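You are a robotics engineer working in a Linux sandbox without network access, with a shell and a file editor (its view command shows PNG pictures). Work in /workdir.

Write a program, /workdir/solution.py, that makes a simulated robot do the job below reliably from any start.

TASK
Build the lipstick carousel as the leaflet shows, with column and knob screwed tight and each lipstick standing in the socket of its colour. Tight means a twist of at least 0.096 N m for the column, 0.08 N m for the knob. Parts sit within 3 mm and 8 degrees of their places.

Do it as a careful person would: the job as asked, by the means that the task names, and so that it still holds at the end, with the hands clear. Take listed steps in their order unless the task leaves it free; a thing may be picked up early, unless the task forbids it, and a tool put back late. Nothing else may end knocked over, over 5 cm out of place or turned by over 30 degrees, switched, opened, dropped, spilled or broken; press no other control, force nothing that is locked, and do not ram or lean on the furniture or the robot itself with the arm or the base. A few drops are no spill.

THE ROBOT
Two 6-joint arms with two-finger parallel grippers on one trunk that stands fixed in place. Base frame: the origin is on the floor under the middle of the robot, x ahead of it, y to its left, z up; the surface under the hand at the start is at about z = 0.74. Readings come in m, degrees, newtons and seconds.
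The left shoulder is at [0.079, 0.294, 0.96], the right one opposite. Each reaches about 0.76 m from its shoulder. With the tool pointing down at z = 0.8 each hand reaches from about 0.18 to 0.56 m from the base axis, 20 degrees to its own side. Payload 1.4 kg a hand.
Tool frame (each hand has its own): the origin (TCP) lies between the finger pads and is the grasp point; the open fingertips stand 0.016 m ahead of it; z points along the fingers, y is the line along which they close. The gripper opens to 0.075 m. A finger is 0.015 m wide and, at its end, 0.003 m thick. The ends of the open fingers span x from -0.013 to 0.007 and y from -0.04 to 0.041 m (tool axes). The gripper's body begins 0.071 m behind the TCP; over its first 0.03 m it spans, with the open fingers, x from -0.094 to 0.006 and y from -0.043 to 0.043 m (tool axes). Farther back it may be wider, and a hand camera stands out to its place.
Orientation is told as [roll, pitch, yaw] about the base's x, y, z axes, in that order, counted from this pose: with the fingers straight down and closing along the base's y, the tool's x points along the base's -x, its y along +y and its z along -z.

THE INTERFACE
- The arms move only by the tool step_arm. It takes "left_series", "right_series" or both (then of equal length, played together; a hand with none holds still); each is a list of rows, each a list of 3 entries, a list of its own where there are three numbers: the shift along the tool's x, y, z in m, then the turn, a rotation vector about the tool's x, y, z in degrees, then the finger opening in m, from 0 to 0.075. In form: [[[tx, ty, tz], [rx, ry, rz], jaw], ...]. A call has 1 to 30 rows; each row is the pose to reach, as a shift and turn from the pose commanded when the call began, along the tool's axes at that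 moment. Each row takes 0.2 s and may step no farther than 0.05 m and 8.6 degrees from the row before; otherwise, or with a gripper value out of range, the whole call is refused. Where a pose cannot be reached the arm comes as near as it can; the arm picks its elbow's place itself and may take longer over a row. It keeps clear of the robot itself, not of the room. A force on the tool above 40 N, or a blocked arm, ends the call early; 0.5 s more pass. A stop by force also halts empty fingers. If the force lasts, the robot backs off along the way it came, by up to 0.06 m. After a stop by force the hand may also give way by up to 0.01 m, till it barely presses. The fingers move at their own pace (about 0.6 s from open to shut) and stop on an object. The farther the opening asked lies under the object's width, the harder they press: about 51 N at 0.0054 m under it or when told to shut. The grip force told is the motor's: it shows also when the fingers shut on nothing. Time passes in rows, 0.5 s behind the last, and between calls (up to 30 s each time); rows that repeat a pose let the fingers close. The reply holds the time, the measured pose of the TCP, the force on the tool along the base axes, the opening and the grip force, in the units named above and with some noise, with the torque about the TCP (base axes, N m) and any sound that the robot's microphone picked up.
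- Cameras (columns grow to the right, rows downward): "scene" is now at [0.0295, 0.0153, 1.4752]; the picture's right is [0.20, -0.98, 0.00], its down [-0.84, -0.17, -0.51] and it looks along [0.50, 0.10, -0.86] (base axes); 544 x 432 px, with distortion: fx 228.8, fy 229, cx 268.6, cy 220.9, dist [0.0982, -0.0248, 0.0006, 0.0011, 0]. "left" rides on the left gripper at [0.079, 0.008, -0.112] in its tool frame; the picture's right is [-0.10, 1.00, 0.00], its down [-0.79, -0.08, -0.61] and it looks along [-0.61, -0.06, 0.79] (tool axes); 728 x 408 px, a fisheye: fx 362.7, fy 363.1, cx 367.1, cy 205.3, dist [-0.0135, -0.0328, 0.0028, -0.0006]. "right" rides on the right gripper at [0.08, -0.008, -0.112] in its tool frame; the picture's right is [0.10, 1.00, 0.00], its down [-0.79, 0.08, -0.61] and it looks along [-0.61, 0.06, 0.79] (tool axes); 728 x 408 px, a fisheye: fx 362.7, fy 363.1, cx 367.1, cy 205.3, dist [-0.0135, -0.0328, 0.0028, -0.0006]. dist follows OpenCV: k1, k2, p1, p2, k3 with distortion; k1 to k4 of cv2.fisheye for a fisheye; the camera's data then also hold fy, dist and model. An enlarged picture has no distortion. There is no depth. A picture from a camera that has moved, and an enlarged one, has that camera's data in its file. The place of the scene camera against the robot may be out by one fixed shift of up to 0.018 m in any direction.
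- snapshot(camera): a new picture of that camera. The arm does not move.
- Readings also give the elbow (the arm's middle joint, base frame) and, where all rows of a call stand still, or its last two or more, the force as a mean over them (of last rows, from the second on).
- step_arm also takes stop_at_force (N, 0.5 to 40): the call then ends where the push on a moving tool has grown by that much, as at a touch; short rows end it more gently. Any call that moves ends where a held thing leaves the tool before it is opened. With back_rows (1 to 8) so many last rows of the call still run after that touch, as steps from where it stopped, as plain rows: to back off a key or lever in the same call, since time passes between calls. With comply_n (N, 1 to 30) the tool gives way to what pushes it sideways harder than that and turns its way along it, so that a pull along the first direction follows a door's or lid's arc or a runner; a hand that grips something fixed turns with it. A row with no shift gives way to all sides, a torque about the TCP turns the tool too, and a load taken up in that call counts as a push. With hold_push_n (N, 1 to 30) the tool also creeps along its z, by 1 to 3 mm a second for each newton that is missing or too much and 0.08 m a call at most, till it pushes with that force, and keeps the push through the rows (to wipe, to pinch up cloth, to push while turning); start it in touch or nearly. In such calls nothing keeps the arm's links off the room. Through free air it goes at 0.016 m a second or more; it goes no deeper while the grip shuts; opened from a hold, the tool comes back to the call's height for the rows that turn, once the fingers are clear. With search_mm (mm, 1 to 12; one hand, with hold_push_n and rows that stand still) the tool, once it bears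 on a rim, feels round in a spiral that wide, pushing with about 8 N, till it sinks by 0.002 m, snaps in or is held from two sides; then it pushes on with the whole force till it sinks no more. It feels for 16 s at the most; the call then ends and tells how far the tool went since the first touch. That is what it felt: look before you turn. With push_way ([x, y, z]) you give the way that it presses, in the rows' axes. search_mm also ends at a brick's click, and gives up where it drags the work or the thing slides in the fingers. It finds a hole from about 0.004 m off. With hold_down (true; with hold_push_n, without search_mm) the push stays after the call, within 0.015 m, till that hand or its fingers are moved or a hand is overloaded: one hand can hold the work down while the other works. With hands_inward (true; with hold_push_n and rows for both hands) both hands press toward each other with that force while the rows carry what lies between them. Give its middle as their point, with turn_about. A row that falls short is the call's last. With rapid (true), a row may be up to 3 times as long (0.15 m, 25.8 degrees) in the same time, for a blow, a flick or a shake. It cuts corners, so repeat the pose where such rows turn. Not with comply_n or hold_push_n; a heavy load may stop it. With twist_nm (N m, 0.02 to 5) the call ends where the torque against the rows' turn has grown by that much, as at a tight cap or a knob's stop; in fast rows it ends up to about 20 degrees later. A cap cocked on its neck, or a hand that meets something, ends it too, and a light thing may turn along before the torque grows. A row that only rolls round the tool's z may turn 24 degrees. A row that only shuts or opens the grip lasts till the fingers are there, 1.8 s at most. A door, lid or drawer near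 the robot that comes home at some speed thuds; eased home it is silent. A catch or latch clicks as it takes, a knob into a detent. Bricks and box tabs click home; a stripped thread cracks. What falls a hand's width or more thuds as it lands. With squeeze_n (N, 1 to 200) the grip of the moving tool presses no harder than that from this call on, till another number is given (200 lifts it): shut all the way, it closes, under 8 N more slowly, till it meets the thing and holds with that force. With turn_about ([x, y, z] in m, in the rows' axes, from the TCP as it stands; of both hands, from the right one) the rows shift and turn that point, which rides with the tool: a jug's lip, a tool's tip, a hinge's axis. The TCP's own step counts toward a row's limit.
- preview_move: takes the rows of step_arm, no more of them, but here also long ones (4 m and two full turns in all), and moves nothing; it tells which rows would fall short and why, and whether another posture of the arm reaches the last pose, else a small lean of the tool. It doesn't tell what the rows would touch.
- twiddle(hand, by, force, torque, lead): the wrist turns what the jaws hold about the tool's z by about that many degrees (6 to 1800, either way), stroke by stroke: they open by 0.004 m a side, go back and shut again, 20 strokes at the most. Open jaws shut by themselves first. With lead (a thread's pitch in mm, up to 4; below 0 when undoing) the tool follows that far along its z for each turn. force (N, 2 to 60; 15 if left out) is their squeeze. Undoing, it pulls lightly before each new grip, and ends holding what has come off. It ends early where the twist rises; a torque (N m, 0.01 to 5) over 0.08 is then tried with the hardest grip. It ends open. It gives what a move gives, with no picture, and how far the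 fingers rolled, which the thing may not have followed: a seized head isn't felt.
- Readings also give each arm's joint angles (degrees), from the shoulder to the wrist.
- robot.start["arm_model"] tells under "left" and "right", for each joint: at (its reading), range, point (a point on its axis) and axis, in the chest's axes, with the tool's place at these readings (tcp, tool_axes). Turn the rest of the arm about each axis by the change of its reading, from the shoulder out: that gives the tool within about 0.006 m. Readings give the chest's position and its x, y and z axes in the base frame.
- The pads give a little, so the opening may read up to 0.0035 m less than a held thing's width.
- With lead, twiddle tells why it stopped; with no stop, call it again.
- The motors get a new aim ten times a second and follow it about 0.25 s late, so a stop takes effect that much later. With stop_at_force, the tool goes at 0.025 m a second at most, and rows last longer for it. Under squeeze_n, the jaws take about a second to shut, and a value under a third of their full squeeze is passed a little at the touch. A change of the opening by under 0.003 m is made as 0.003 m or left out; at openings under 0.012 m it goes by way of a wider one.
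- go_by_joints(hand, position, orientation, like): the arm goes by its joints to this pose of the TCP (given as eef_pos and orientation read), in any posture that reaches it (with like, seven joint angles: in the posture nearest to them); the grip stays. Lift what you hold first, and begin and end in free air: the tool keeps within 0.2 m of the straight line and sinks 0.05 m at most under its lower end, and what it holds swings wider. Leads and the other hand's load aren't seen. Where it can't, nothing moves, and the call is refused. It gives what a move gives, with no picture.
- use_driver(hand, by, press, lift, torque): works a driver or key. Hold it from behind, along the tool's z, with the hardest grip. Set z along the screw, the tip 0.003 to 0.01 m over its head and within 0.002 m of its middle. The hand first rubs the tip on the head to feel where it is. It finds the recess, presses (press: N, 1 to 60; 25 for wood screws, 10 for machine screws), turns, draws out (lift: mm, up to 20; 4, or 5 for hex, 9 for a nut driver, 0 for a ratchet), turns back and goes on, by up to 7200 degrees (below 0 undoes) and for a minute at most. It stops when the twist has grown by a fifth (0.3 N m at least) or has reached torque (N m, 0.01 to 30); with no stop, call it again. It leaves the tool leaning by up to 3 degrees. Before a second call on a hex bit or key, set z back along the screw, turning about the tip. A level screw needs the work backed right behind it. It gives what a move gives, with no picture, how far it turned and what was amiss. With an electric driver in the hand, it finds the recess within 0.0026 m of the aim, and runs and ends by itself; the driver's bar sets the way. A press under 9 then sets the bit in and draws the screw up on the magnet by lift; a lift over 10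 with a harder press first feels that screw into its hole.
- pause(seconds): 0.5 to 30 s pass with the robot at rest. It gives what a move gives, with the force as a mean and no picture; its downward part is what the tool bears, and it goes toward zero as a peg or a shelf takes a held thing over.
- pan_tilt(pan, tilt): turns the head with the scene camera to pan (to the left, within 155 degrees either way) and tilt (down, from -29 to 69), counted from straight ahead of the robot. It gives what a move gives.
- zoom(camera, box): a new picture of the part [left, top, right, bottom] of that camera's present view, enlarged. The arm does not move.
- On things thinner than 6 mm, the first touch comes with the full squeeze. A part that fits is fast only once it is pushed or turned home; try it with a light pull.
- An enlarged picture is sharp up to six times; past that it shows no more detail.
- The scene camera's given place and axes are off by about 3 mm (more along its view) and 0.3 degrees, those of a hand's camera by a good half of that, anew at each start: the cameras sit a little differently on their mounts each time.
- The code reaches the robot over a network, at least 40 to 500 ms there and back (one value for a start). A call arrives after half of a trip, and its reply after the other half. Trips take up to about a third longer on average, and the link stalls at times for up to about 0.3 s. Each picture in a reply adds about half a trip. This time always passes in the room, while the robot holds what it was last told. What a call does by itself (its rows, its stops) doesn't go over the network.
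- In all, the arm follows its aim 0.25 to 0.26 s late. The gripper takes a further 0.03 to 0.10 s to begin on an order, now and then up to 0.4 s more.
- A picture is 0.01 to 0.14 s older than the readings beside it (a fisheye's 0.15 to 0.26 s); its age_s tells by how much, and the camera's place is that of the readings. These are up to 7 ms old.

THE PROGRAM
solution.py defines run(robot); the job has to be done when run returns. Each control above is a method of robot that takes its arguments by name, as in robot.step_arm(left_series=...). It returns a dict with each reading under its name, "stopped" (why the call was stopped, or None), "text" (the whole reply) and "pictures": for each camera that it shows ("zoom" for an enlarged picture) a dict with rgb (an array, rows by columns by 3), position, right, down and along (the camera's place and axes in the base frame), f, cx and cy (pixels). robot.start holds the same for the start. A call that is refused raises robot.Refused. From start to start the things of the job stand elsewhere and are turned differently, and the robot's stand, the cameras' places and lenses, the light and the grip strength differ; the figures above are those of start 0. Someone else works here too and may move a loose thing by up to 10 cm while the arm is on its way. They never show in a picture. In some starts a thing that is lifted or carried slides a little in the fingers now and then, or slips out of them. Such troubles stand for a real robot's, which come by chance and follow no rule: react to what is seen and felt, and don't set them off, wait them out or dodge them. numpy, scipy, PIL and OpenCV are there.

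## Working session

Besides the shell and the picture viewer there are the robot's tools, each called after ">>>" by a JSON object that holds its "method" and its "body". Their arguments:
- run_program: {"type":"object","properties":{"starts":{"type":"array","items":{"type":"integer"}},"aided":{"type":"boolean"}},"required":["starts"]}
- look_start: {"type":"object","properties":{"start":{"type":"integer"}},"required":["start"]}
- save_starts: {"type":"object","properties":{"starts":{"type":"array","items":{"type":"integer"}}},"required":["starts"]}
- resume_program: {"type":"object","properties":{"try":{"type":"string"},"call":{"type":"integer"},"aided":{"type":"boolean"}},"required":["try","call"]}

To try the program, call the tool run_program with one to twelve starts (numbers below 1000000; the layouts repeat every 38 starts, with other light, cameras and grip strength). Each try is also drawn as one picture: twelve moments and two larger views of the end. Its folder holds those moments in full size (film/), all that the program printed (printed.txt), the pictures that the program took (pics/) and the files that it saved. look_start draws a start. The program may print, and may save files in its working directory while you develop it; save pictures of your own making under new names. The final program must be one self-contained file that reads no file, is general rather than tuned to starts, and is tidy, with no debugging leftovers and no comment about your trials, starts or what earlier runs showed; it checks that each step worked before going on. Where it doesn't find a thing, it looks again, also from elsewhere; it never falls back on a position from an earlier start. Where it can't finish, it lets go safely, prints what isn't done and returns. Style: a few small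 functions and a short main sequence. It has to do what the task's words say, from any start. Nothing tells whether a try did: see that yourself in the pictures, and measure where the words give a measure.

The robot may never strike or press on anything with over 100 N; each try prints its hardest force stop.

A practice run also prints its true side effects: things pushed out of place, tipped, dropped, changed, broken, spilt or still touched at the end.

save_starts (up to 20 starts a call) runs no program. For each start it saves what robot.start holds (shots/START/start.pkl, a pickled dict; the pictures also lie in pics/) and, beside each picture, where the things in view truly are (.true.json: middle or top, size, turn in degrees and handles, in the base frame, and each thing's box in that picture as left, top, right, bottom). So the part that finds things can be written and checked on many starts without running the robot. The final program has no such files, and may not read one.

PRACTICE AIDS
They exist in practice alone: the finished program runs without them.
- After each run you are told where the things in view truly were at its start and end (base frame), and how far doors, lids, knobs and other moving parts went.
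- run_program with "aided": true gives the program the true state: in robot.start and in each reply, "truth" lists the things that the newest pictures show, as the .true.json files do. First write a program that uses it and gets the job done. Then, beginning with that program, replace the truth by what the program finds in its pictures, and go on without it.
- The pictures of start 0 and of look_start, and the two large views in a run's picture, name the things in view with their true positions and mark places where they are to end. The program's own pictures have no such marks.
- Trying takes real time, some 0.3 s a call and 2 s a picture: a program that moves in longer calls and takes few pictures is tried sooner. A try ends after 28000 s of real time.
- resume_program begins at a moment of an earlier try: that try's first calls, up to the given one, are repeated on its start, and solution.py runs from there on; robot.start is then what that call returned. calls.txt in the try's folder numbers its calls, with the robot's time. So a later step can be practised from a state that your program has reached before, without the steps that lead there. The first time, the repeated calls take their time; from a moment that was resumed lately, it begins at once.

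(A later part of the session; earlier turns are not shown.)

```bash
cd /workdir; cat src/45_kinematics.py src/55_grips.py src/60_bench.py
```

```text
# ---------------------------------------------------------------- the arm's geometry

DOWN = spin(Y, np.pi)
SHOULDERS = {"left": shift(0.06, 0.3, 0.96), "right": shift(0.06, -0.3, 0.96)}
AXES = [Z, Y, Y, Y, X, Z]
LINKS = np.array([(0, 0, 0), (20, 0, 0), (0, 0, 264), (245, 0, 60), (0, 0, -74), (0, 0, 0)]) * MM
WRIST = np.array([-44, 0, -166.3]) * MM
LIMITS = np.array([(-120, 120), (-85, 112), (-66, 81), (-170, -9), (-72, 72), (-110, 110)]) * DEG
# Balls that fill the arm: the link, the place in it and the radius.
ARM_BALLS = np.array([(1, 0, 0, z, 42) for z in (110, 160, 210)] + [(2, 0, 0, 0, 52), (2, 20, 0, 55, 48)]
                     + [(2, x, 0, 60, 36) for x in (70, 115, 160, 205)]
                     + [(3, 0, 0, 0, 42), (3, 35, 0, -35, 36), (3, 45, 0, -74, 38)])


def link_frames(q):
    """The frames of the six links and of the tool, told from the shoulder."""
    frames = [np.eye(4)]
    for joint, (axis, link) in enumerate(zip(AXES, LINKS)):
        frames.append(frames[-1] @ pose(np.multiply.outer(q[..., joint], axis), link))
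    return frames[1:] + [frames[-1] @ DOWN @ pose(at=-WRIST)]


def joints_for(T):
    """The joint angles for tool poses told from the shoulder."""
    x, y, z = np.moveaxis(carry(T, WRIST), -1, 0)
    pan = np.arctan2(y, x)
    R = spin(Z, -pan) @ T @ DOWN
    pitch = np.arctan2(R[..., 0, 2], R[..., 2, 2])
    lean = -np.arcsin(np.clip(R[..., 1, 2], -1, 1))
    roll = np.arctan2(R[..., 1, 0], R[..., 1, 1])
    out = np.hypot(x, y) - LINKS[1, 0] - LINKS[4, 2] * np.sin(pitch)
    up = z - LINKS[4, 2] * np.cos(pitch)
    upper, fore = norm(LINKS[2]), norm(LINKS[3])
    bend = np.arccos(np.clip((out ** 2 + up ** 2 - upper ** 2 - fore ** 2) / (2 * upper * fore), -1, 1))
    shoulder = np.arctan2(out, up) - np.arctan2(fore * np.sin(bend), upper + fore * np.cos(bend))
    elbow = bend - np.arctan2(LINKS[3, 0], LINKS[3, 2])
    return np.stack([pan, shoulder, elbow, pitch - shoulder - elbow, lean, roll], -1)


def joint_room(q):
    """How far the joint that is nearest to its limit is from it; below 0 beyond it."""
    return np.minimum(q - LIMITS[:, 0], LIMITS[:, 1] - q).min(-1)


def arm_centres(q):
    """Where the middles of the arm's balls are, told from the shoulder."""
    frames = link_frames(q)
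    return np.stack([carry(frames[ball[0]], ball[1:4] * MM) for ball in ARM_BALLS], -2)


class Calibration:
    """A Kalman filter that learns where a tool truly is for given readings of the motors.

    Its state: six joint offsets, the sag of three joints, the first joint's play, and twists of
    the shoulder, of the tool and of a small rest that changes as the arm moves on.
    """

    DOUBT = np.r_[np.r_[[1.0] * 3, [2.5] * 3, [0.6] * 3, 0.03, [0.4] * 3] * DEG, [12 * MM] * 3,
                  [0.08 * DEG] * 3, 1 * MM, 1 * MM, 3 * MM, [0.09 * DEG] * 3, [0.55 * MM] * 3]
    PLAY = 0.1 * DEG

    def __init__(self, shoulder):
        self.shoulder, self.state, self.doubt = shoulder, np.zeros(28), np.diag(self.DOUBT ** 2)
        self.play = 0.0

    def tool(self, q, state=None):
        state = self.state if state is None else state
        offsets, sag, play, base, tool, rest = np.split(state, [6, 9, 10, 16, 22], -1)
        out = np.stack([norm(T[..., :2, 3], axis=-1) for T in link_frames(q)], -1)
        q = q + offsets
        q[..., 1:4] += sag * (out[..., 6:] - out[..., 1:4]) / 0.3
        q[..., 0] -= (self.PLAY + play[..., 0]) * self.play
        T = nudge(self.shoulder, base) @ link_frames(q)[-1] @ pose(tool[..., :3], tool[..., 3:])
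        return nudge(T, rest)

    def reading_for(self, T, rounds=6):
        """The poses, told from the shoulder, that the motors read when the tool is truly at T."""
        reading = inv(self.shoulder) @ T
        for _ in range(rounds):
            q = joints_for(reading)
            reading = link_frames(q)[-1] @ inv(self.tool(q)) @ T
        return reading

    def slope(self, q):
        return gap(self.tool(q), self.tool(q, self.state + 1e-5 * np.eye(28))).T / 1e-5

    def moved(self, way):
        """Takes note that the joints went through these angles."""
        steps = np.diff(way, axis=0)
        for turn in steps[:, 0]:
            self.play = np.clip(self.play + turn / self.PLAY, -1, 1)
        kept = np.r_[np.ones(22), np.full(6, np.exp(-0.05 - norm(steps, axis=1).sum() / 0.8))]
        self.doubt = np.outer(kept, kept) * self.doubt + np.diag((1 - kept ** 2) * self.DOUBT ** 2)
        self.state = kept * self.state

    def learn(self, q, seen, info):
        """Takes in a pose of the tool that a picture gave, with what it tells about each twist."""
        before = self.state
        for _ in range(3):
            slope = self.slope(q)
            gain = self.doubt @ slope.T @ np.linalg.solve(info @ slope @ self.doubt @ slope.T + np.eye(6), info)
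            self.state = before + gain @ (gap(self.tool(q), seen) + slope @ (self.state - before))
        self.doubt = self.doubt - gain @ slope @ self.doubt
        self.doubt = (self.doubt + self.doubt.T) / 2
# ---------------------------------------------------------------- choosing grips

SPARE = 12 * MM
BACK = shift(z=-50 * MM)
LIFT = 35 * MM
NO_WAY = -np.inf
# Where a part may be pinched, in millimetres and degrees: the width there, from and to which
# height, from and to which turn round its axis, how far beside the axis and at how much tilt.
HOLDS = {
    "ring": [(48, 0, 8, 0, 0, 0, 50)],
    "lower": [(28, 15, 29.5, 0, 90, 0, 50)],
    "divider": [(3, 25, 60, 0, 0, 14, 70), (50, 8, 60, 90, 90, 0, 110), (3, 8, 28, 0, 0, 18, 130)],
    "column": [(25, 8, 50, 0, 0, 0, 130), (10, 52, 85, 0, 0, 0, 130)],
    "upper": [(25, 6, 23.5, 0, 72, 0, 50)],
    "knob": [(27, 11.5, 24.3, 0, 0, 0, 180), (19.6, 0, 8, 0, 0, 0, 180)],
    "lipstick": [(19.4, 27, 72, 0, 0, 0, 130), (19.8, 0, 20, 0, 0, 0, 180)],
}
GRIP = np.dtype([("tool", float, (4, 4)), ("width", float), ("merit", float)])


def liking(value, least, ample, weight=1):
    """0 where a value is ample, falling as it gets less, and NO_WAY below the least."""
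    return np.where(value < least, NO_WAY, weight * np.log(np.clip(value, least, ample) / ample))


def pad_contact(tools, low, high):
    """The length of the z axis between two heights that lies well within the pads."""
    x, _, z = np.moveaxis(carry(inv(tools), np.outer(np.linspace(low, high, 80), Z)), -1, 0) / MM
    slant = np.interp(-z, -FINGER[:, 0], FINGER[:, 1])
    return ((z < 15.5) & (z > -12) & (x < 4.5) & (x > slant + 1.5)).mean(-1) * (high - low)


@functools.cache
def grips_for(kind, count=1500):
    """Many ways to pinch a part: poses of the tool in the part's frame, with their merits."""
    found, draw = [], functools.partial(RANDOM.uniform, size=count)
    for width, low, high, first, last, aside, tilt in next(HOLDS[word] for word in kind.name.split() if word in HOLDS):
        tools = (spin(Z, draw(first, last) * DEG) @ shift(z=draw(low, high) * MM) @ DOWN
                 @ spin(Y, draw(-tilt, tilt) * DEG) @ shift(draw(-1.5, 2.5) * MM, 0, draw(-13, -3) * MM))
        contact = pad_contact(tools, low * MM, high * MM)
        tools = shift(draw(-aside, aside) * MM) @ tools
        itself, width = [(kind.shape, HERE)], width * MM
        shut = room_for(gripper_balls(width + 2 * MM), tools, itself, 3 * MM)
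        opened = np.minimum(*(room_for(gripper_balls(width + SPARE), tools @ shift(z=-back * MM), itself, 5 * MM)
                              for back in (0, 15)))
        grips = np.zeros(count, GRIP)
        grips["tool"], grips["width"] = tools, width
        sight = np.hypot(*unit(carry(tools, [0.08, 0, -0.112]) - tools[:, :3, 3])[:, :2].T)
        grips["merit"] = (liking(sight + 0.15, 0, 0.55, 0.5) + liking(opened, 1.5 * MM, 4.5 * MM)
                          + liking(contact, 3.5 * MM, min(high - low - 2, 16) * MM, 2) - 0.7 * len(found))
        found.append(grips[(grips["merit"] > NO_WAY) & (shut > 0.4 * MM)])
    return np.concatenate(found)


def passing_grips():
    """Ways to pinch a divider that leave its top to the other hand; for one that lies flat, with the very tips."""
    height, tilt = grid([11, 16, 21], range(-120, -59, 10)).T
    tips = np.zeros(len(tilt), GRIP)
    tips["tool"] = spin(Z, 90 * DEG) @ shift(z=height * MM) @ DOWN @ spin(Y, tilt * DEG) @ shift(z=-16.5 * MM)
    tips["width"], tips["merit"] = 50 * MM, -3 - np.abs(tilt + 90) / 15
    grips = grips_for(DIVIDER)
    return np.concatenate([tips, grips[(grips["tool"][:, 2, 3] < 25 * MM) & (grips["tool"][:, 2, 2] > -0.5)]])


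class Access:
    """How well an arm can have each grip on a part at each of some places: merits[grip, place].

    The open hand has to come and go along its fingers, and the shut one by the rise from above.
    At first only the reach and the hand's corners are tested.
    """

    def __init__(self, arm, grips, places, things, rise):
        self.arm, self.grips, self.places, self.things, self.rise = arm, grips, places, things, rise
        tools = places @ grips["tool"][:, None]
        slant = np.arccos(np.clip(-tools[..., 2, 2], -1, 1))
        self.merits = np.where(slant < 100 * DEG, -0.5 * slant ** 2, NO_WAY)
        left = self.merits > NO_WAY
        for way in self.ways(tools[left])[::2]:
            self.merits[left] += liking(joint_room(arm.joints(way)), 1.5 * DEG, 12 * DEG, 0.4)
        for width in set(grips["width"]):
            left = (self.merits > NO_WAY) & (grips["width"] == width)[:, None]
            room = room_for(gripper_corners(width + SPARE), tools[left], things, 3 * MM)
            self.merits[left] += liking(room, 0.4 * MM, 3 * MM, 0.5)

    def ways(self, tools):
        return np.stack([tools, tools @ shift(z=-22 * MM), tools @ BACK,
                         shift(z=self.rise / 2) @ tools, shift(z=self.rise) @ tools])

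    def confirm(self, bonus, batch=500):
        """Tests in full the pairs that promise most, given a bonus for each grip; drops the rest."""
        promise = self.merits + bonus[:, None] + RANDOM.uniform(0, 1, self.merits.shape)
        order = np.argsort(-promise, None)[:min((promise > NO_WAY).sum(), 8 * batch)]
        confirmed = np.full(self.merits.shape, NO_WAY)
        for start in range(0, len(order), batch):
            grip, place = np.unravel_index(order[start:start + batch], promise.shape)
            for width in set(self.grips["width"][grip]):
                g, p = (index[self.grips["width"][grip] == width] for index in (grip, place))
                confirmed[g, p] = self.merits[g, p] + self.test(self.places[p] @ self.grips["tool"][g], width)
            if (confirmed > NO_WAY).sum() > batch / 3:
                break
        self.merits = confirmed

    def test(self, tools, width):
        balls, ways = gripper_balls(width + SPARE), self.ways(tools)
        merits, left = np.full(len(tools), NO_WAY), np.arange(len(tools))
        fingers, body = 9.0, 9.0
        for way in ways:
            fingers = np.minimum(fingers, room_for(balls[balls[:, 2] > -25 * MM], way[left], self.things, 4 * MM))
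            body = np.minimum(body, self.arm.room(way[left], self.things, balls[balls[:, 2] <= -25 * MM], 15 * MM))
            good = (fingers > 0.4 * MM) & (body > 3 * MM)
            left, fingers, body = left[good], fingers[good], body[good]
        merits[left] = (liking(fingers, 0.4 * MM, 4 * MM, 0.5) + liking(body, 3 * MM, 15 * MM)
                        + liking(self.arm.reach(ways[::2, left]).min(0), 1 * DEG, 14 * DEG, 0.6))
        return merits


Move = collections.namedtuple("Move", "merit arm grip start goal")


def moves(arm, grips, starts, goals, things, rise):
    """The best way for an arm to bring a part to each goal that it can, best first.

    starts are the poses that all stand for the part as it lies.
    """
    take = Access(arm, grips, starts, things, LIFT)
    keep = take.merits.max(1) > NO_WAY
    if not keep.any():
        return []
    take.grips, take.merits = grips[keep], take.merits[keep]
    put = Access(arm, take.grips, goals, things, rise)
    take.confirm(take.grips["merit"] + put.merits.max(1))
    put.confirm(take.grips["merit"] + take.merits.max(1))
    merits = put.merits + (take.grips["merit"] + take.merits.max(1))[:, None]
    found = [Move(merits[grip, goal], arm, take.grips[grip], take.places[take.merits[grip].argmax()], goals[goal])
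             for goal, grip in enumerate(merits.argmax(0)) if merits[grip, goal] > NO_WAY]
    return sorted(found, key=lambda move: -move.merit)
# ---------------------------------------------------------------- the work place

LOW_SPACE = (Shape().box((-235, -560, -200), (300, 560, 95)), HERE)
UNKNOWN_LEAFLET = (Shape().box((0, -400, -300), (300, 400, 0)), shift(0.115) @ SLOPE)


class Bench:
    """The robot at its table, and what it knows of the things there."""

    def __init__(self, robot):
        self.robot, self.arms = robot, [Arm(robot, "left"), Arm(robot, "right")]
        self.leaflet, self.views, self.sockets = UNKNOWN_LEAFLET, [], {}
        self.parts = [Part(kind) for kind in [DIVIDER] * 4 + LIPSTICKS + [LOWER_TIER, UPPER_TIER, COLUMN, KNOB, RING]]
        self.parts.append(Part(FOOT, "built", HERE))
        self.stand_at(HERE)

    def part(self, kind):
        return next(part for part in self.parts if part.kind is kind)

    def parts_that_are(self, *states):
        return [part for part in self.parts if part.state in states]

    def other(self, arm):
        return self.arms[arm is self.arms[0]]

    def things(self, *but):
        """All that stands still and that an arm has to keep clear of."""
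        parts = [(part.kind.shape, part.pose) for part in self.parts_that_are("loose", "built") if part not in but]
        return [(BOARD, HERE), (ROOM, HERE), (STAND, self.base), self.leaflet, *parts]

    def hiders(self, *but):
        """All that may hide something in a view, where the arms are masked."""
        held = [(arm.part.kind.shape, arm.held) for arm in self.arms if arm.part not in (None, *but)]
        return self.things(*but) + held

    def stand_at(self, base):
        self.base = base
        for arm in self.arms:
            arm.shoulder = base @ SHOULDERS[arm.side]
        for arm in self.arms:
            self.other(arm).fellow = arm.body(arm.home, gripper_balls(OPEN))

    def scene_view(self, reply):
        """The scene camera's view in a reply, placed as it is told, with the robot masked out."""
        picture = reply["pictures"]["scene"]
        view = View(picture, self.base @ camera_place(picture), colour_cast(picture))
        for arm in self.arms:
            view.mask(arm.outlines(), 3)
        view.mask([carry(self.base, grid([-0.08, 0.175], np.linspace(-0.43, 0.43, 5), [0.86]))], 0)
        return view

    def find_own_place(self):
        """Finds the board with the scene camera, then with each hand's camera."""
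        board = find_board(self.scene_view(self.robot.start))
        for arm in self.arms:
            arm.follow([arm.q, HOME])
        for pan in (0, 30, -15):
            if board is None:
                self.arms[0].follow([self.arms[0].q, HOME + [pan * DEG, 0, 0, 0, 0, 0]])
                if "head pan, tilt" in self.robot.start:
                    self.robot.pan_tilt(pan=pan, tilt=55)
                board = find_board(self.scene_view(self.robot.snapshot(camera="scene")))
        if board is None:
            raise Trouble("the board is not to be seen")
        self.stand_at(inv(frame(Z, board[:3, 3], board[:3, 0])))
        for arm in self.arms:
            arm.calibration = Calibration(arm.shoulder)
        offsets = []
        for arm in self.arms:
            self.calibrate(arm)
            offsets.append((arm.tool - arm.shoulder @ arm.read)[:3, 3])
        self.stand_at(pose(at=0.8 * np.mean(offsets, 0)) @ self.base)

    def calibrate(self, arm):
        """Learns where an arm truly is from two looks at the foot that agree."""
        seen = []
        for _ in range(6):
            seen.append(self.look_at([0, -0.04, 0], [arm], 0.33, self.views[-2:]).located)
            if seen[-2:] == [True, True]:
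                return
            if seen[-2:] == [True, False]:
                arm.calibration = Calibration(arm.shoulder)
        raise Trouble(f"the {arm.side} camera does not find the board")

    def route(self, arm, tool):
        """A clear way to a pose, high if it can be, or None."""
        other = self.other(arm)
        things = self.things() + [other.body(other.tool, other.balls())]
        for shunned, margin in (([LOW_SPACE], 22 * MM), ([], 22 * MM), ([], 12 * MM), ([], 5 * MM)):
            route = arm.route(tool, things, shunned, margin) if arm.reach(tool[None]) > -1 * DEG else None
            if route is not None:
                return route
        return None

    def go(self, arm, tool):
        route = self.route(arm, tool)
        if route is None:
            raise Trouble(f"there is no clear way for the {arm.side} arm")
        arm.follow(route)

    def park(self, arm):
        """Brings an empty hand to its place of rest."""
        if not arm.part:
            if np.abs(arm.q - HOME).max() > 8 * DEG:
                self.go(arm, arm.home)
            arm.opening = OPEN

    def travel(self, arm, tool):
        """Like go; for more than a short way the other arm makes room first."""
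        if arm.miss(tool) > 20 * MM:
            self.park(self.other(arm))
        self.go(arm, tool)

    def look(self, arm):
        """A view of a hand's camera, placed by the board if that is in it.

        Loose parts that it should show and does not are lost.
        """
        view = arm.picture()
        view.mask(self.other(arm).outlines(), 2)
        view.arm, view.located = arm, arm.locate(view, self.hiders()[2:])
        self.views = self.views[-23:] + [view]
        for part in [] if self.parts_that_are("lost") else self.parts_that_are("loose"):
            if part.alarms < 3 and view.pixel_size(part.middle) < 1.1 * MM and is_gone(part, view, self.hiders(part)):
                part.state, part.alarms = "lost", part.alarms + 1
        return view

    def outlooks(self, arm, target, distance, busy=()):
        """Poses of the tool that point its camera at a place from about this distance and that are
        clear of busy things too, the ways from the place to the camera, and the merits of the poses."""
        around, steep, farther = grid(np.arange(24) * 15 * DEG, np.arange(10, 66, 9) * DEG, [1, 1.2, 1.45]).T
        tools = pose(at=target) @ spin(Z, around) @ DOWN @ spin(Y, 26 * DEG - steep)
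        tools = tools @ pose(at=np.outer(-distance * farther, spin(Y, -26 * DEG)[:3, 2]) - arm.mount[:3, 3])
        good = arm.reach(tools) > 2 * DEG
        good[good] = arm.room(tools[good], [*self.things(), LOW_SPACE, *busy], arm.balls()) > 25 * MM
        tools = tools[good]
        merits = 4 * (1 - farther[good]) - norm((arm.joints(tools) - arm.q) * STRIDES, axis=1)
        return tools, unit(carry(tools, arm.mount[:3, 3]) - target), merits

    def look_at(self, target, arms=None, distance=0.27, earlier=()):
        """Takes a look at a place from a new side, with the one of the arms that suits best."""
        options = []
        for arm in arms or self.arms:
            tools, ways, merits = self.outlooks(arm, target, distance)
            sight = clearance(target + ways[:, None] * np.linspace(0.05, 0.2, 12)[:, None], self.things()).min(1)
            merits += 10 * sight - np.abs(np.arccos(ways[:, 2]) - 28 * DEG)
            for view in earlier:
                merits -= np.exp(-(norm(ways - unit(view.place[:3, 3] - target), axis=1) / 0.4) ** 2)
            options += [(merit, arm, tool) for merit, tool in zip(merits, tools)]
        if not options:
            raise Trouble("there is no outlook on that place")
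        _, arm, tool = max(options, key=lambda option: option[0])
        self.travel(arm, tool)
        return self.look(arm)

    def watch(self, arm, sink):
        """A list with the other arm's view from the side of what an arm holds, if there is one to be had.

        The other arm leaves room for the first to sink so far and to draw back.
        """
        other, low = self.other(arm), shift(z=-sink) @ arm.tool
        busy = [arm.body(tool, arm.balls(), 60 * MM) for tool in (arm.tool, low, low @ BACK)]
        tools, ways, merits = self.outlooks(other, arm.held[:3, 3], 0.28, busy)
        points = carry(arm.held, arm.part.kind.inside[:25])
        hiders = [*self.things(), (Shape().of_balls(gripper_balls(arm.width)), arm.tool)]
        shown = np.array([in_sight(eye, points, hiders).mean() for eye in carry(tools, other.mount[:3, 3])])
        merits += np.log(shown + 0.05) + 2 * np.abs(ways @ arm.tool[:3, 1])
        for tool in tools[np.argsort(-merits)[:2]]:
            route = self.route(other, tool)
            if route is not None:
                other.follow(route)
                return [self.look(other)]
        return []
```

```bash
cd /workdir; cat src/68_planning.py src/70_handling.py
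```

```text
# ---------------------------------------------------------------- planning a part's way

class Seat:
    """Where a part may be put: poses told from the part that bears it, and how deep it goes in."""

    def __init__(self, base, places, depth=0.0):
        self.base, self.depth, self.rise = base, depth, max(depth + 18 * MM, 30 * MM)
        self.own_places = places.reshape(-1, 4, 4)

    @property
    def places(self):
        return self.base.pose @ self.own_places

    def nearest(self, T):
        return self.places[norm(gap(self.places, T) * np.repeat([0.03, 1], 3), axis=1).argmin()]

    def has(self, part):
        """Whether a part stands in this seat."""
        tilt, off = norm((part.pose - self.nearest(part.pose))[:3, 2:], axis=0)
        return tilt < 8 * DEG and off < 2.8 * MM


GROUND = Part(None, "built", HERE)
CAROUSEL = (Shape().tube(78, 0, 90).tube(58, 0, 183), HERE)
# On the post, in millimetres: the height at which a part comes to rest, and how far it sinks to it.
ON_POST = {RING: (16, 50), LOWER_TIER: (24, 42), COLUMN: (60, 6), UPPER_TIER: (106, 36), KNOB: (140, 2)}
TIGHT = {COLUMN: 56 * MM, KNOB: 131 * MM}
PITCH = 1.5 * MM
ROWS_A_TURN = 48
DETOUR = 2.0


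def free_slots(bench, divider, base, slots, depth):
    """Those of the slots that no other divider fills, as a seat."""
    others = [thing for thing in bench.things(divider) if thing[0] is DIVIDER.shape]
    free = clearance(carry(base.pose @ slots, 30 * MM * Z), others) > 10 * MM
    return Seat(base, slots[free][:, None] @ turns(360, 180), depth)


def seat_for(bench, part):
    """A part's seat in the carousel. Till the collars are read, a lipstick's is only near its true one."""
    kind = part.kind
    if kind is DIVIDER:
        return free_slots(bench, part, bench.part(LOWER_TIER), turns(360, 90) @ shift(46 * MM, 0, 5 * MM), 10 * MM)
    if kind in bench.sockets:
        return Seat(bench.part(UPPER_TIER), shift(*bench.sockets[kind], 5 * MM) @ turns(360, ROUND), 17 * MM)
    (height, depth), foot = ON_POST.get(kind, (111, 17)), bench.part(FOOT)
    places = shift(z=height * MM) @ turns(360, ROUND)
    if kind is LOWER_TIER:  # The dividers are easiest to put into slots that run aslant to the arm.
        along, across = (unit((foot.pose - bench.arms[0].shoulder)[:2, 3]) @ (foot.pose @ places)[:, :2, :2]).T
        places = places[np.abs(along * across) > 0.37]
    return Seat(foot, places, depth * MM)


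def stations(bench, part):
    """Poses in which a part can be set down, on free spots well within reach."""
    kind, things = part.kind, bench.things(part) + [CAROUSEL]
    x, y = grid(np.arange(-0.165, 0.1, 0.015), np.arange(-0.42, 0.43, 0.015)).T
    spots = np.column_stack([x, y, np.where(beyond_board(x, y) > 0, TABLE, 0)])[np.abs(beyond_board(x, y)) > kind.size]
    disc = np.vstack([(kind.size + 6 * MM) * share * circle(20) for share in (0.3, 0.65, 1)]) + 4 * MM * Z
    spots = spots[clearance(spots[:, None] + disc, things).min(1) > 3.5 * MM]
    room = clearance(spots + 25 * MM * Z, things[2:], kind.size + 60 * MM) + RANDOM.uniform(0, 10 * MM, len(spots))
    awkward = [np.abs(norm((spots - arm.shoulder[:3, 3])[:, :2], axis=1) - 0.34) for arm in bench.arms]
    chosen = list({spot for some in awkward for spot in peaks(spots, room - 0.5 * some, 4, 0.07)})
    rests = np.concatenate([turns(360, 30) @ kind.postures[-1][0], STANDING])
    return (pose(at=spots[chosen])[:, None] @ rests).reshape(-1, 4, 4)


def best(found):
    return max(found, key=lambda move: move.merit, default=None)


def takeable(bench, part):
    """The grips that a hand may get on a part as it lies; where those are few, from a denser set."""
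    starts = part.kind.alike(part.pose)
    for dense in ((), (9000,)):
        grips = grips_for(part.kind, *dense)
        merits = np.hstack([Access(arm, grips, starts, bench.things(part), LIFT).merits for arm in bench.arms])
        grips = grips[merits.max(1) > NO_WAY]
        if len(grips) > 150:
            break
    return grips


def best_move(bench, part, seat, grips):
    """The best way for one of the arms to take a part straight to a seat, or None."""
    ways = grips, part.kind.alike(part.pose), seat.places, bench.things(part), seat.rise
    return best(move for arm in bench.arms for move in moves(arm, *ways))


def best_place(bench, arm, seat, wish=HERE):
    """The place in a seat to which the arm can bring what it holds, if it can the one wished for, or None."""
    grips = np.array([(arm.grip, arm.span, 0)], GRIP)
    access = Access(arm, grips, seat.places, bench.things(), seat.rise)
    loose = [(part.kind.shape, part.pose) for part in bench.parts_that_are("loose")]
    access.merits[0, room_for(arm.part.kind.skin, seat.places, loose) < 0] = NO_WAY
    access.confirm(grips["merit"])
    if access.merits.max(initial=NO_WAY) == NO_WAY:
        return None
    return seat.places[(access.merits[0] + 20 * (seat.places == seat.nearest(wish)).all((1, 2))).argmax()]


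def best_detour(bench, part, seat, first_grips):
    """The first move of the best way to a seat by way of stations, with the whole way's merit, or None.

    Only the stations on the way that promises most are tested in full, till that way holds.
    """
    kind, things, stops = part.kind, bench.things(part), stations(bench, part)
    grips = np.concatenate([RANDOM.permutation(some)[:200] for some in (first_grips, grips_for(kind))])
    ends = [(kind.alike(part.pose), things, LIFT), (seat.places, things, seat.rise)]
    ends += [(kind.alike(T), things + [CAROUSEL], LIFT) for T in stops]
    accesses = [[Access(arm, grips, *end) for arm in bench.arms] for end in ends]
    tested, way = set(), [0, 1]
    while way and set(way) - tested:
        for end in set(way) - tested:
            tested.add(end)
            for access in accesses[end]:
                access.confirm(grips["merit"], 4000)
        merits = np.array([np.hstack([access.merits.max(1) + grips["merit"] / 2 for access in pair])
                           - 0.4 * (end not in tested) for end, pair in enumerate(accesses)])
        cost = DETOUR - (merits[:, None] + merits).max(2)
        cost[0, 1] = cost[1, 0] = np.inf
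        way = shortest_way(cost)
    move = way and best_move(bench, part, Seat(GROUND, ends[way[1]][0]), first_grips)
    return move and move._replace(merit=move.merit - cost[way[1:-1], way[2:]].sum())


def best_handover(bench, divider, seat):
    """The best two moves by which one hand lifts a divider and the other takes it on to a seat, or None."""
    things, found = bench.things(divider), []
    for giver, side in zip(bench.arms, (-1, 1)):
        x, y, yaw, lean = grid([0.32, 0.38], [-0.05, 0.05], [-30, 0, 30], [35, 50]).T
        meetings = bench.base @ shift(x, y, 0.94) @ spin(Z, yaw * DEG) @ spin(X, -side * lean * DEG)
        meetings = np.concatenate(meetings[:, None] @ turns(360, 180))
        for first in moves(giver, passing_grips(), DIVIDER.alike(divider.pose), meetings, things, 0)[:4]:
            busy = giver.body(first.goal @ first.grip["tool"], gripper_balls(first.grip["width"]))
            second = moves(bench.other(giver), grips_for(DIVIDER), DIVIDER.alike(first.goal)[:2], seat.places,
                           things + [busy], seat.rise)
            found += [(first, move) for move in second[:1]]
    return max(found, key=lambda pair: pair[0].merit + pair[1].merit, default=None)


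def in_the_way(bench, part):
    """Whether the finished carousel would touch a part, or hinder the hands from taking it."""
    kind, things = part.kind, bench.things(part) + [CAROUSEL]
    room = room_for(kind.skin, part.pose, [CAROUSEL], 0.1)
    if not 8 * MM < room < 0.09:
        return room < 0.09
    for arm in bench.arms:
        access = Access(arm, grips_for(kind), kind.alike(part.pose), things, LIFT)
        access.confirm(access.grips["merit"])
        if (access.merits.max(1) + access.grips["merit"]).max() > -2:
            return False
    return True


def longest_run(good):
    """The indices of the longest unbroken run of good places round a circle."""
    order = np.roll(np.arange(len(good)), -np.argmin(good))
    return max(np.split(order, np.flatnonzero(~good[order])), key=len)[1:]


def best_stroke(bench, part):
    """The arm and the grip that can turn a part farthest clockwise, and the tool's way, told from the part."""
    places = shift(z=TIGHT[part.kind] - part.pose[2, 3]) @ part.pose @ turns(-360, -360 / ROWS_A_TURN)
    grips, options = grips_for(part.kind), []
    grips = grips[(grips["width"] > 22 * MM) & (grips["tool"][:, 2, 2] < -np.cos(35 * DEG))]
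    grips = RANDOM.permutation(grips)[:150]
    for arm in bench.arms:
        access = Access(arm, grips, places, bench.things(part), 0)
        access.confirm(grips["merit"], access.merits.size)
        for grip, merits in zip(grips, access.merits):
            run = longest_run(merits > -2.5)
            if len(run) > 8:
                merit = 3 * np.log(len(run)) + grip["merit"] + merits[run].mean()
                options.append((merit, arm, grip["width"], inv(places[0]) @ places[run] @ grip["tool"]))
    if not options:
        raise Trouble(f"no hand can turn the {part.kind.name}")
    return max(options, key=lambda option: option[0])[1:]
# ---------------------------------------------------------------- taking, putting and screwing

SQUEEZE = 40
FIRM = 0.15


def pinch(arm, squeeze):
    """Shuts the fingers, and checks that they have stopped at the width expected."""
    arm.jaws(0, squeeze_n=squeeze)
    if not -min(3.5 * MM, 0.7 * arm.span) < arm.width - arm.span < 3 * MM:
        raise Trouble("the fingers did not find the part")


def lift(bench, arm):
    """Lifts what the hand has just pinched, well clear of the post; a divider is first righted in its slot."""
    held = arm.held
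    if arm.part.kind is DIVIDER and held[2, 2] > np.cos(10 * DEG):
        held = frame(Z, carry(held, 5 * MM * Z), held[:3, 0]) @ shift(z=-5 * MM)
    on_post = norm((held - bench.part(FOOT).pose)[:2, 3]) < 15 * MM and held[2, 3] < 0.12
    tool, lifted = held @ arm.grip, shift(z=LIFT * (2 if on_post else 1)) @ held @ arm.grip
    arm.drive([*between(arm.tool, tool, 2 * MM, 2 * DEG), *between(tool, lifted, 8 * MM)])


def take(bench, part, move, deeper=0.0):
    """Looks at a part from close by, pinches it and lifts it; the other hand lets go of it if it has it."""
    arm, grip, part.pose = move.arm, move.grip["tool"], move.start
    arm.span, arm.opening = move.grip["width"], move.grip["width"] + SPARE
    bench.travel(arm, part.pose @ grip @ BACK)
    see_part(bench, part, [bench.look(arm)], 1.5 * MM)
    if arm.miss(part.pose @ grip @ BACK) > 9 * MM or bench.parts_that_are("lost"):
        raise Trouble("things have moved")
    part.state, grip = "lost", grip @ shift(z=deeper)
    arm.move(part.pose @ grip @ shift(z=-22 * MM), 10 * MM)
    arm.move(part.pose @ grip, 6 * MM, touch=deeper > 0)
    if not deeper and arm.miss(part.pose @ grip) > 1.2 * MM:
        arm.move(part.pose @ grip)
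    pinch(arm, SQUEEZE)
    off = gap(HERE, inv(part.pose @ grip) @ arm.tool)
    arm.part, arm.grip, part.state = part, grip @ pose(off[:3] * Y, off[3:] * (X + Z)), "held"
    if bench.other(arm).part:
        let_go(bench.other(arm))
    lift(bench, arm)


def touch_down(arm, tool, drops):
    """Lowers the tool step by step from a pose till it falls behind. Returns how far it has sunk."""
    for drop in drops:
        arm.drive([shift(z=-drop) @ tool], touch=True)
        sunk = (tool - arm.tool)[2, 3]
        if sunk < drop - 2.2 * MM:
            break
    return sunk


def feel_in(arm, mouth, depth, ways):
    """Dabs the held part on and round the mouth of its seat, given as a pose of the tool, till it
    slips in. ways are the two level directions in which to try.

    A shallow seat is told from its rim by first touching down beside it.
    """
    beside = pose(at=6.5 * MM * unit(np.cross(Z, (mouth - arm.shoulder)[:3, 3])) * (depth < 7 * MM)) @ mouth
    for height in (11, 7.5, 4):
        arm.move(shift(z=height * MM) @ beside, 6 * MM)
    rim = touch_down(arm, beside, np.arange(1.5, 9, 1.5) * MM) if depth < 7 * MM else 0
    row = np.arange(-10, 1)
    stir = 1.8 * MM * np.sin(2 * np.pi * row[:, None] / [5, 7])
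    sunk = rim + np.interp(row, [-10, -8, 0], [-4.5, -1, 3]) * MM
    for aside in np.vstack([[0, 0], 1.5 * MM * circle(5)[[0, 2, 4, 1, 3], :2], 3 * MM * circle(3)[:, :2]]):
        lifted = shift(z=3 * MM) @ arm.tool
        arm.drive([lifted, *pose(at=(aside + stir) @ ways - np.outer(sunk, Z)) @ mouth], rest=0, touch=True)
        drops = rim + np.arange(4.5 * MM, min(depth + 3.5 * MM, 8 * MM), 3 * MM)
        if touch_down(arm, pose(at=aside @ ways) @ mouth, drops) > rim + min(0.55 * depth, 5 * MM):
            off = (arm.tool - mouth)[:3, 3] @ ways.T @ ways - rim * Z
            arm.grip = inv(pose(at=-off) @ arm.held) @ arm.tool
            return True
    return False


def slip_in(arm, goal, depth):
    """Starts a round part into its seat from straight above."""
    return feel_in(arm, shift(z=depth) @ goal @ arm.grip, depth, np.array([X, Y]))


def tip_in(arm, goal, depth):
    """Sets one corner of the held divider into its slot, draws it to the slot's end and rights it."""
    def tipped(end, inward, sunk, angle, aside=0.0):
        corner = shift(end * (25 - inward) * MM, aside, depth - sunk * MM)
        return goal @ corner @ spin(Y, end * angle * DEG) @ shift(-end * 25 * MM) @ arm.grip

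    ends = np.array([-1, 1])
    end = ends[np.argmax(np.minimum(arm.reach(tipped(ends, 5, 0, 10)), 3 * DEG) + ends * arm.grip[0, 3] / 10)]
    if not feel_in(arm, tipped(end, 5, 0, 10), depth, np.array([goal[:3, 1], 0 * Y])):
        return False
    row = np.arange(-21, 1)
    inward, angle = np.interp(row, [-21, -17, -4, 0], [5, -3, -3, 0]), np.interp(row, [-16, -4], [10, 0])
    arm.drive(tipped(end, inward, 6, angle, 1.2 * MM * np.sin(2 * np.pi * row / 5)), rest=0, touch=True)
    return touch_down(arm, tipped(end, 0, 0, 0), [6 * MM, 8.5 * MM]) > 5.5 * MM


def let_go(arm):
    """Lets a part come to rest between the barely opened fingers, then draws the hand back."""
    width, arm.part = arm.width + 1 * MM, None
    arm.jaws(width + 3 * MM, rest=5)
    arm.jaws(width + SPARE)
    arm.move(arm.tool @ BACK, 10 * MM)


def enter(bench, arm, seat, goal):
    """Lines the held part up over a seat and starts it in. Returns the place, and the arms that look on."""
    def above():
        return shift(z=seat.rise) @ goal @ arm.grip

    for attempt in range(6):
        if arm.miss(above()) > 4 * MM:
            bench.travel(arm, above())
        views = bench.watch(arm, seat.rise) + [bench.look(arm)]
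        if attempt and arm.part.kind in TIGHT and carousel_hangs(bench, views, seat.rise):
            return goal, [view.arm for view in views]
        follow_carousel(bench, views)
        see_grip(bench, arm, views)
        goal, lost = seat.nearest(goal), bench.parts_that_are("lost")
        find_lost(bench)
        if lost or attempt % 2:
            bench.park(bench.other(arm))
            views = views[-1:]
        if lost or arm.miss(above()) > 5 * MM:
            goal = best_place(bench, arm, seat, goal)
            if goal is None:
                break
        if not lost and arm.miss(above()) < 9 * MM:
            if not seat.depth:
                arm.move(shift(z=8 * MM) @ goal @ arm.grip, 6 * MM)
            if not seat.depth or (tip_in if arm.part.kind is DIVIDER else slip_in)(arm, goal, seat.depth):
                return goal, [view.arm for view in views]
            arm.move(above(), 6 * MM)
    raise Trouble(f"the {arm.part.kind.name} does not go in")


def put(bench, arm, seat, goal):
    """Brings the held part into a seat, lets go of it and sees where it has come to rest."""
    part = arm.part
    goal, lookers = enter(bench, arm, seat, goal)
    arm.move(goal @ arm.grip, 4 * MM, touch=True)
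    part.state, part.pose, part.flat = "loose", goal, not seat.depth
    let_go(arm)
    views = [bench.look(looker) for looker in lookers]
    if seat.depth and len(views) == 1:
        views.append(bench.look_at(part.middle, None, 0.22, views))
    follow_carousel(bench, views)
    part.pose = seat.nearest(goal)
    if see_part(bench, part, views, 0.7 * MM, 0) < 0.6:
        part.pose = seat.nearest(goal)
        see_part(bench, part, views + [bench.look_at(part.middle, None, 0.22, views)], 0.7 * MM)


def set_down(bench, arm):
    """Puts a held divider back in the rack, or else the held part on a free spot, from as low as can be."""
    part, arm.span = arm.part, arm.width + 1 * MM
    if room_for(part.kind.skin, arm.held, bench.things()) < 10 * MM:
        lift(bench, arm)
    if part.kind is DIVIDER:
        rack = free_slots(bench, part, GROUND, shift(*np.transpose(RACK) * MM), 12 * MM)
        goal = best_place(bench, arm, rack)
        with contextlib.suppress(Trouble):
            if goal is not None:
                return put(bench, arm, rack, goal)
    spots = np.concatenate([part.kind.alike(T) for T in stations(bench, part)])
    for drop in (0, 4, 10, 20, 40) if arm.holds() else ():
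        goal = best_place(bench, arm, Seat(GROUND, shift(z=drop * MM) @ spots))
        if goal is not None:
            return put(bench, arm, Seat(GROUND, part.kind.alike(goal)), goal)
    raise Trouble(f"the {part.kind.name} has not been set down")


def turn(arm, way, squeeze, press):
    """Pinches at the first of these poses, turns through them pressing down, and goes back open.

    Returns the twist that the part put up at the end.
    """
    arm.settle(way[0], 1.5 * MM)
    pinch(arm, squeeze)
    sunk = np.minimum(np.arange(1, len(way) + 1) * 1.5 * MM, press)
    arm.drive(shift(z=-sunk) @ way, rest=0, touch=True)
    loaded = arm.twist
    arm.jaws(arm.span + SPARE)
    twist = loaded - arm.twist
    arm.drive(way[::-1])
    return twist


def wind_down(arm, part, way, rows):
    """Turns a part by so many rows of a way, with a grip that slips at the thread's end."""
    while rows > 0:
        steps = min(len(way) - 1, max(int(rows), 4))
        turn(arm, part.pose @ way[:steps + 1], 15, 2 * MM)
        sunk = min(PITCH * steps / ROWS_A_TURN, part.pose[2, 3] - TIGHT[part.kind])
        part.pose, rows = shift(z=-sunk) @ part.pose, rows - steps


def screw(bench, part):
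    """Turns a part down its thread, then firmly till it is tight."""
    arm, arm.span, way = best_stroke(bench, part)
    arm.opening = arm.span + SPARE
    bench.travel(arm, part.pose @ way[0] @ BACK)
    follow_carousel(bench, [bench.look(arm)])
    rows = ROWS_A_TURN * (part.pose[2, 3] - TIGHT[part.kind]) / PITCH
    for squeeze in (40, 40, 45, 50, 55):
        wind_down(arm, part, way, rows + ROWS_A_TURN / 6)
        twist, rows = turn(arm, part.pose @ between(way[0], way[2], 1, 1.5 * DEG), squeeze, 4 * MM), ROWS_A_TURN / 4
        if twist > FIRM:
            break
    arm.move(arm.tool @ BACK, 10 * MM)
    views = [bench.look(arm)]
    follow_carousel(bench, views)
    doubt = spread(0.3 * DEG, [0.5 * MM, 0.5 * MM, 3 * MM])
    fit = Fit(part.kind.shape, part.pose, doubt, views, bench.things(part), slop=0.25 * MM)
    proud = fit.pose[2, 3] - TIGHT[part.kind]
    if twist < FIRM or proud > 3 * MM:
        part.pose = shift(z=max(proud, 0)) @ part.pose
        raise Trouble(f"the {part.kind.name} is not tight")
```

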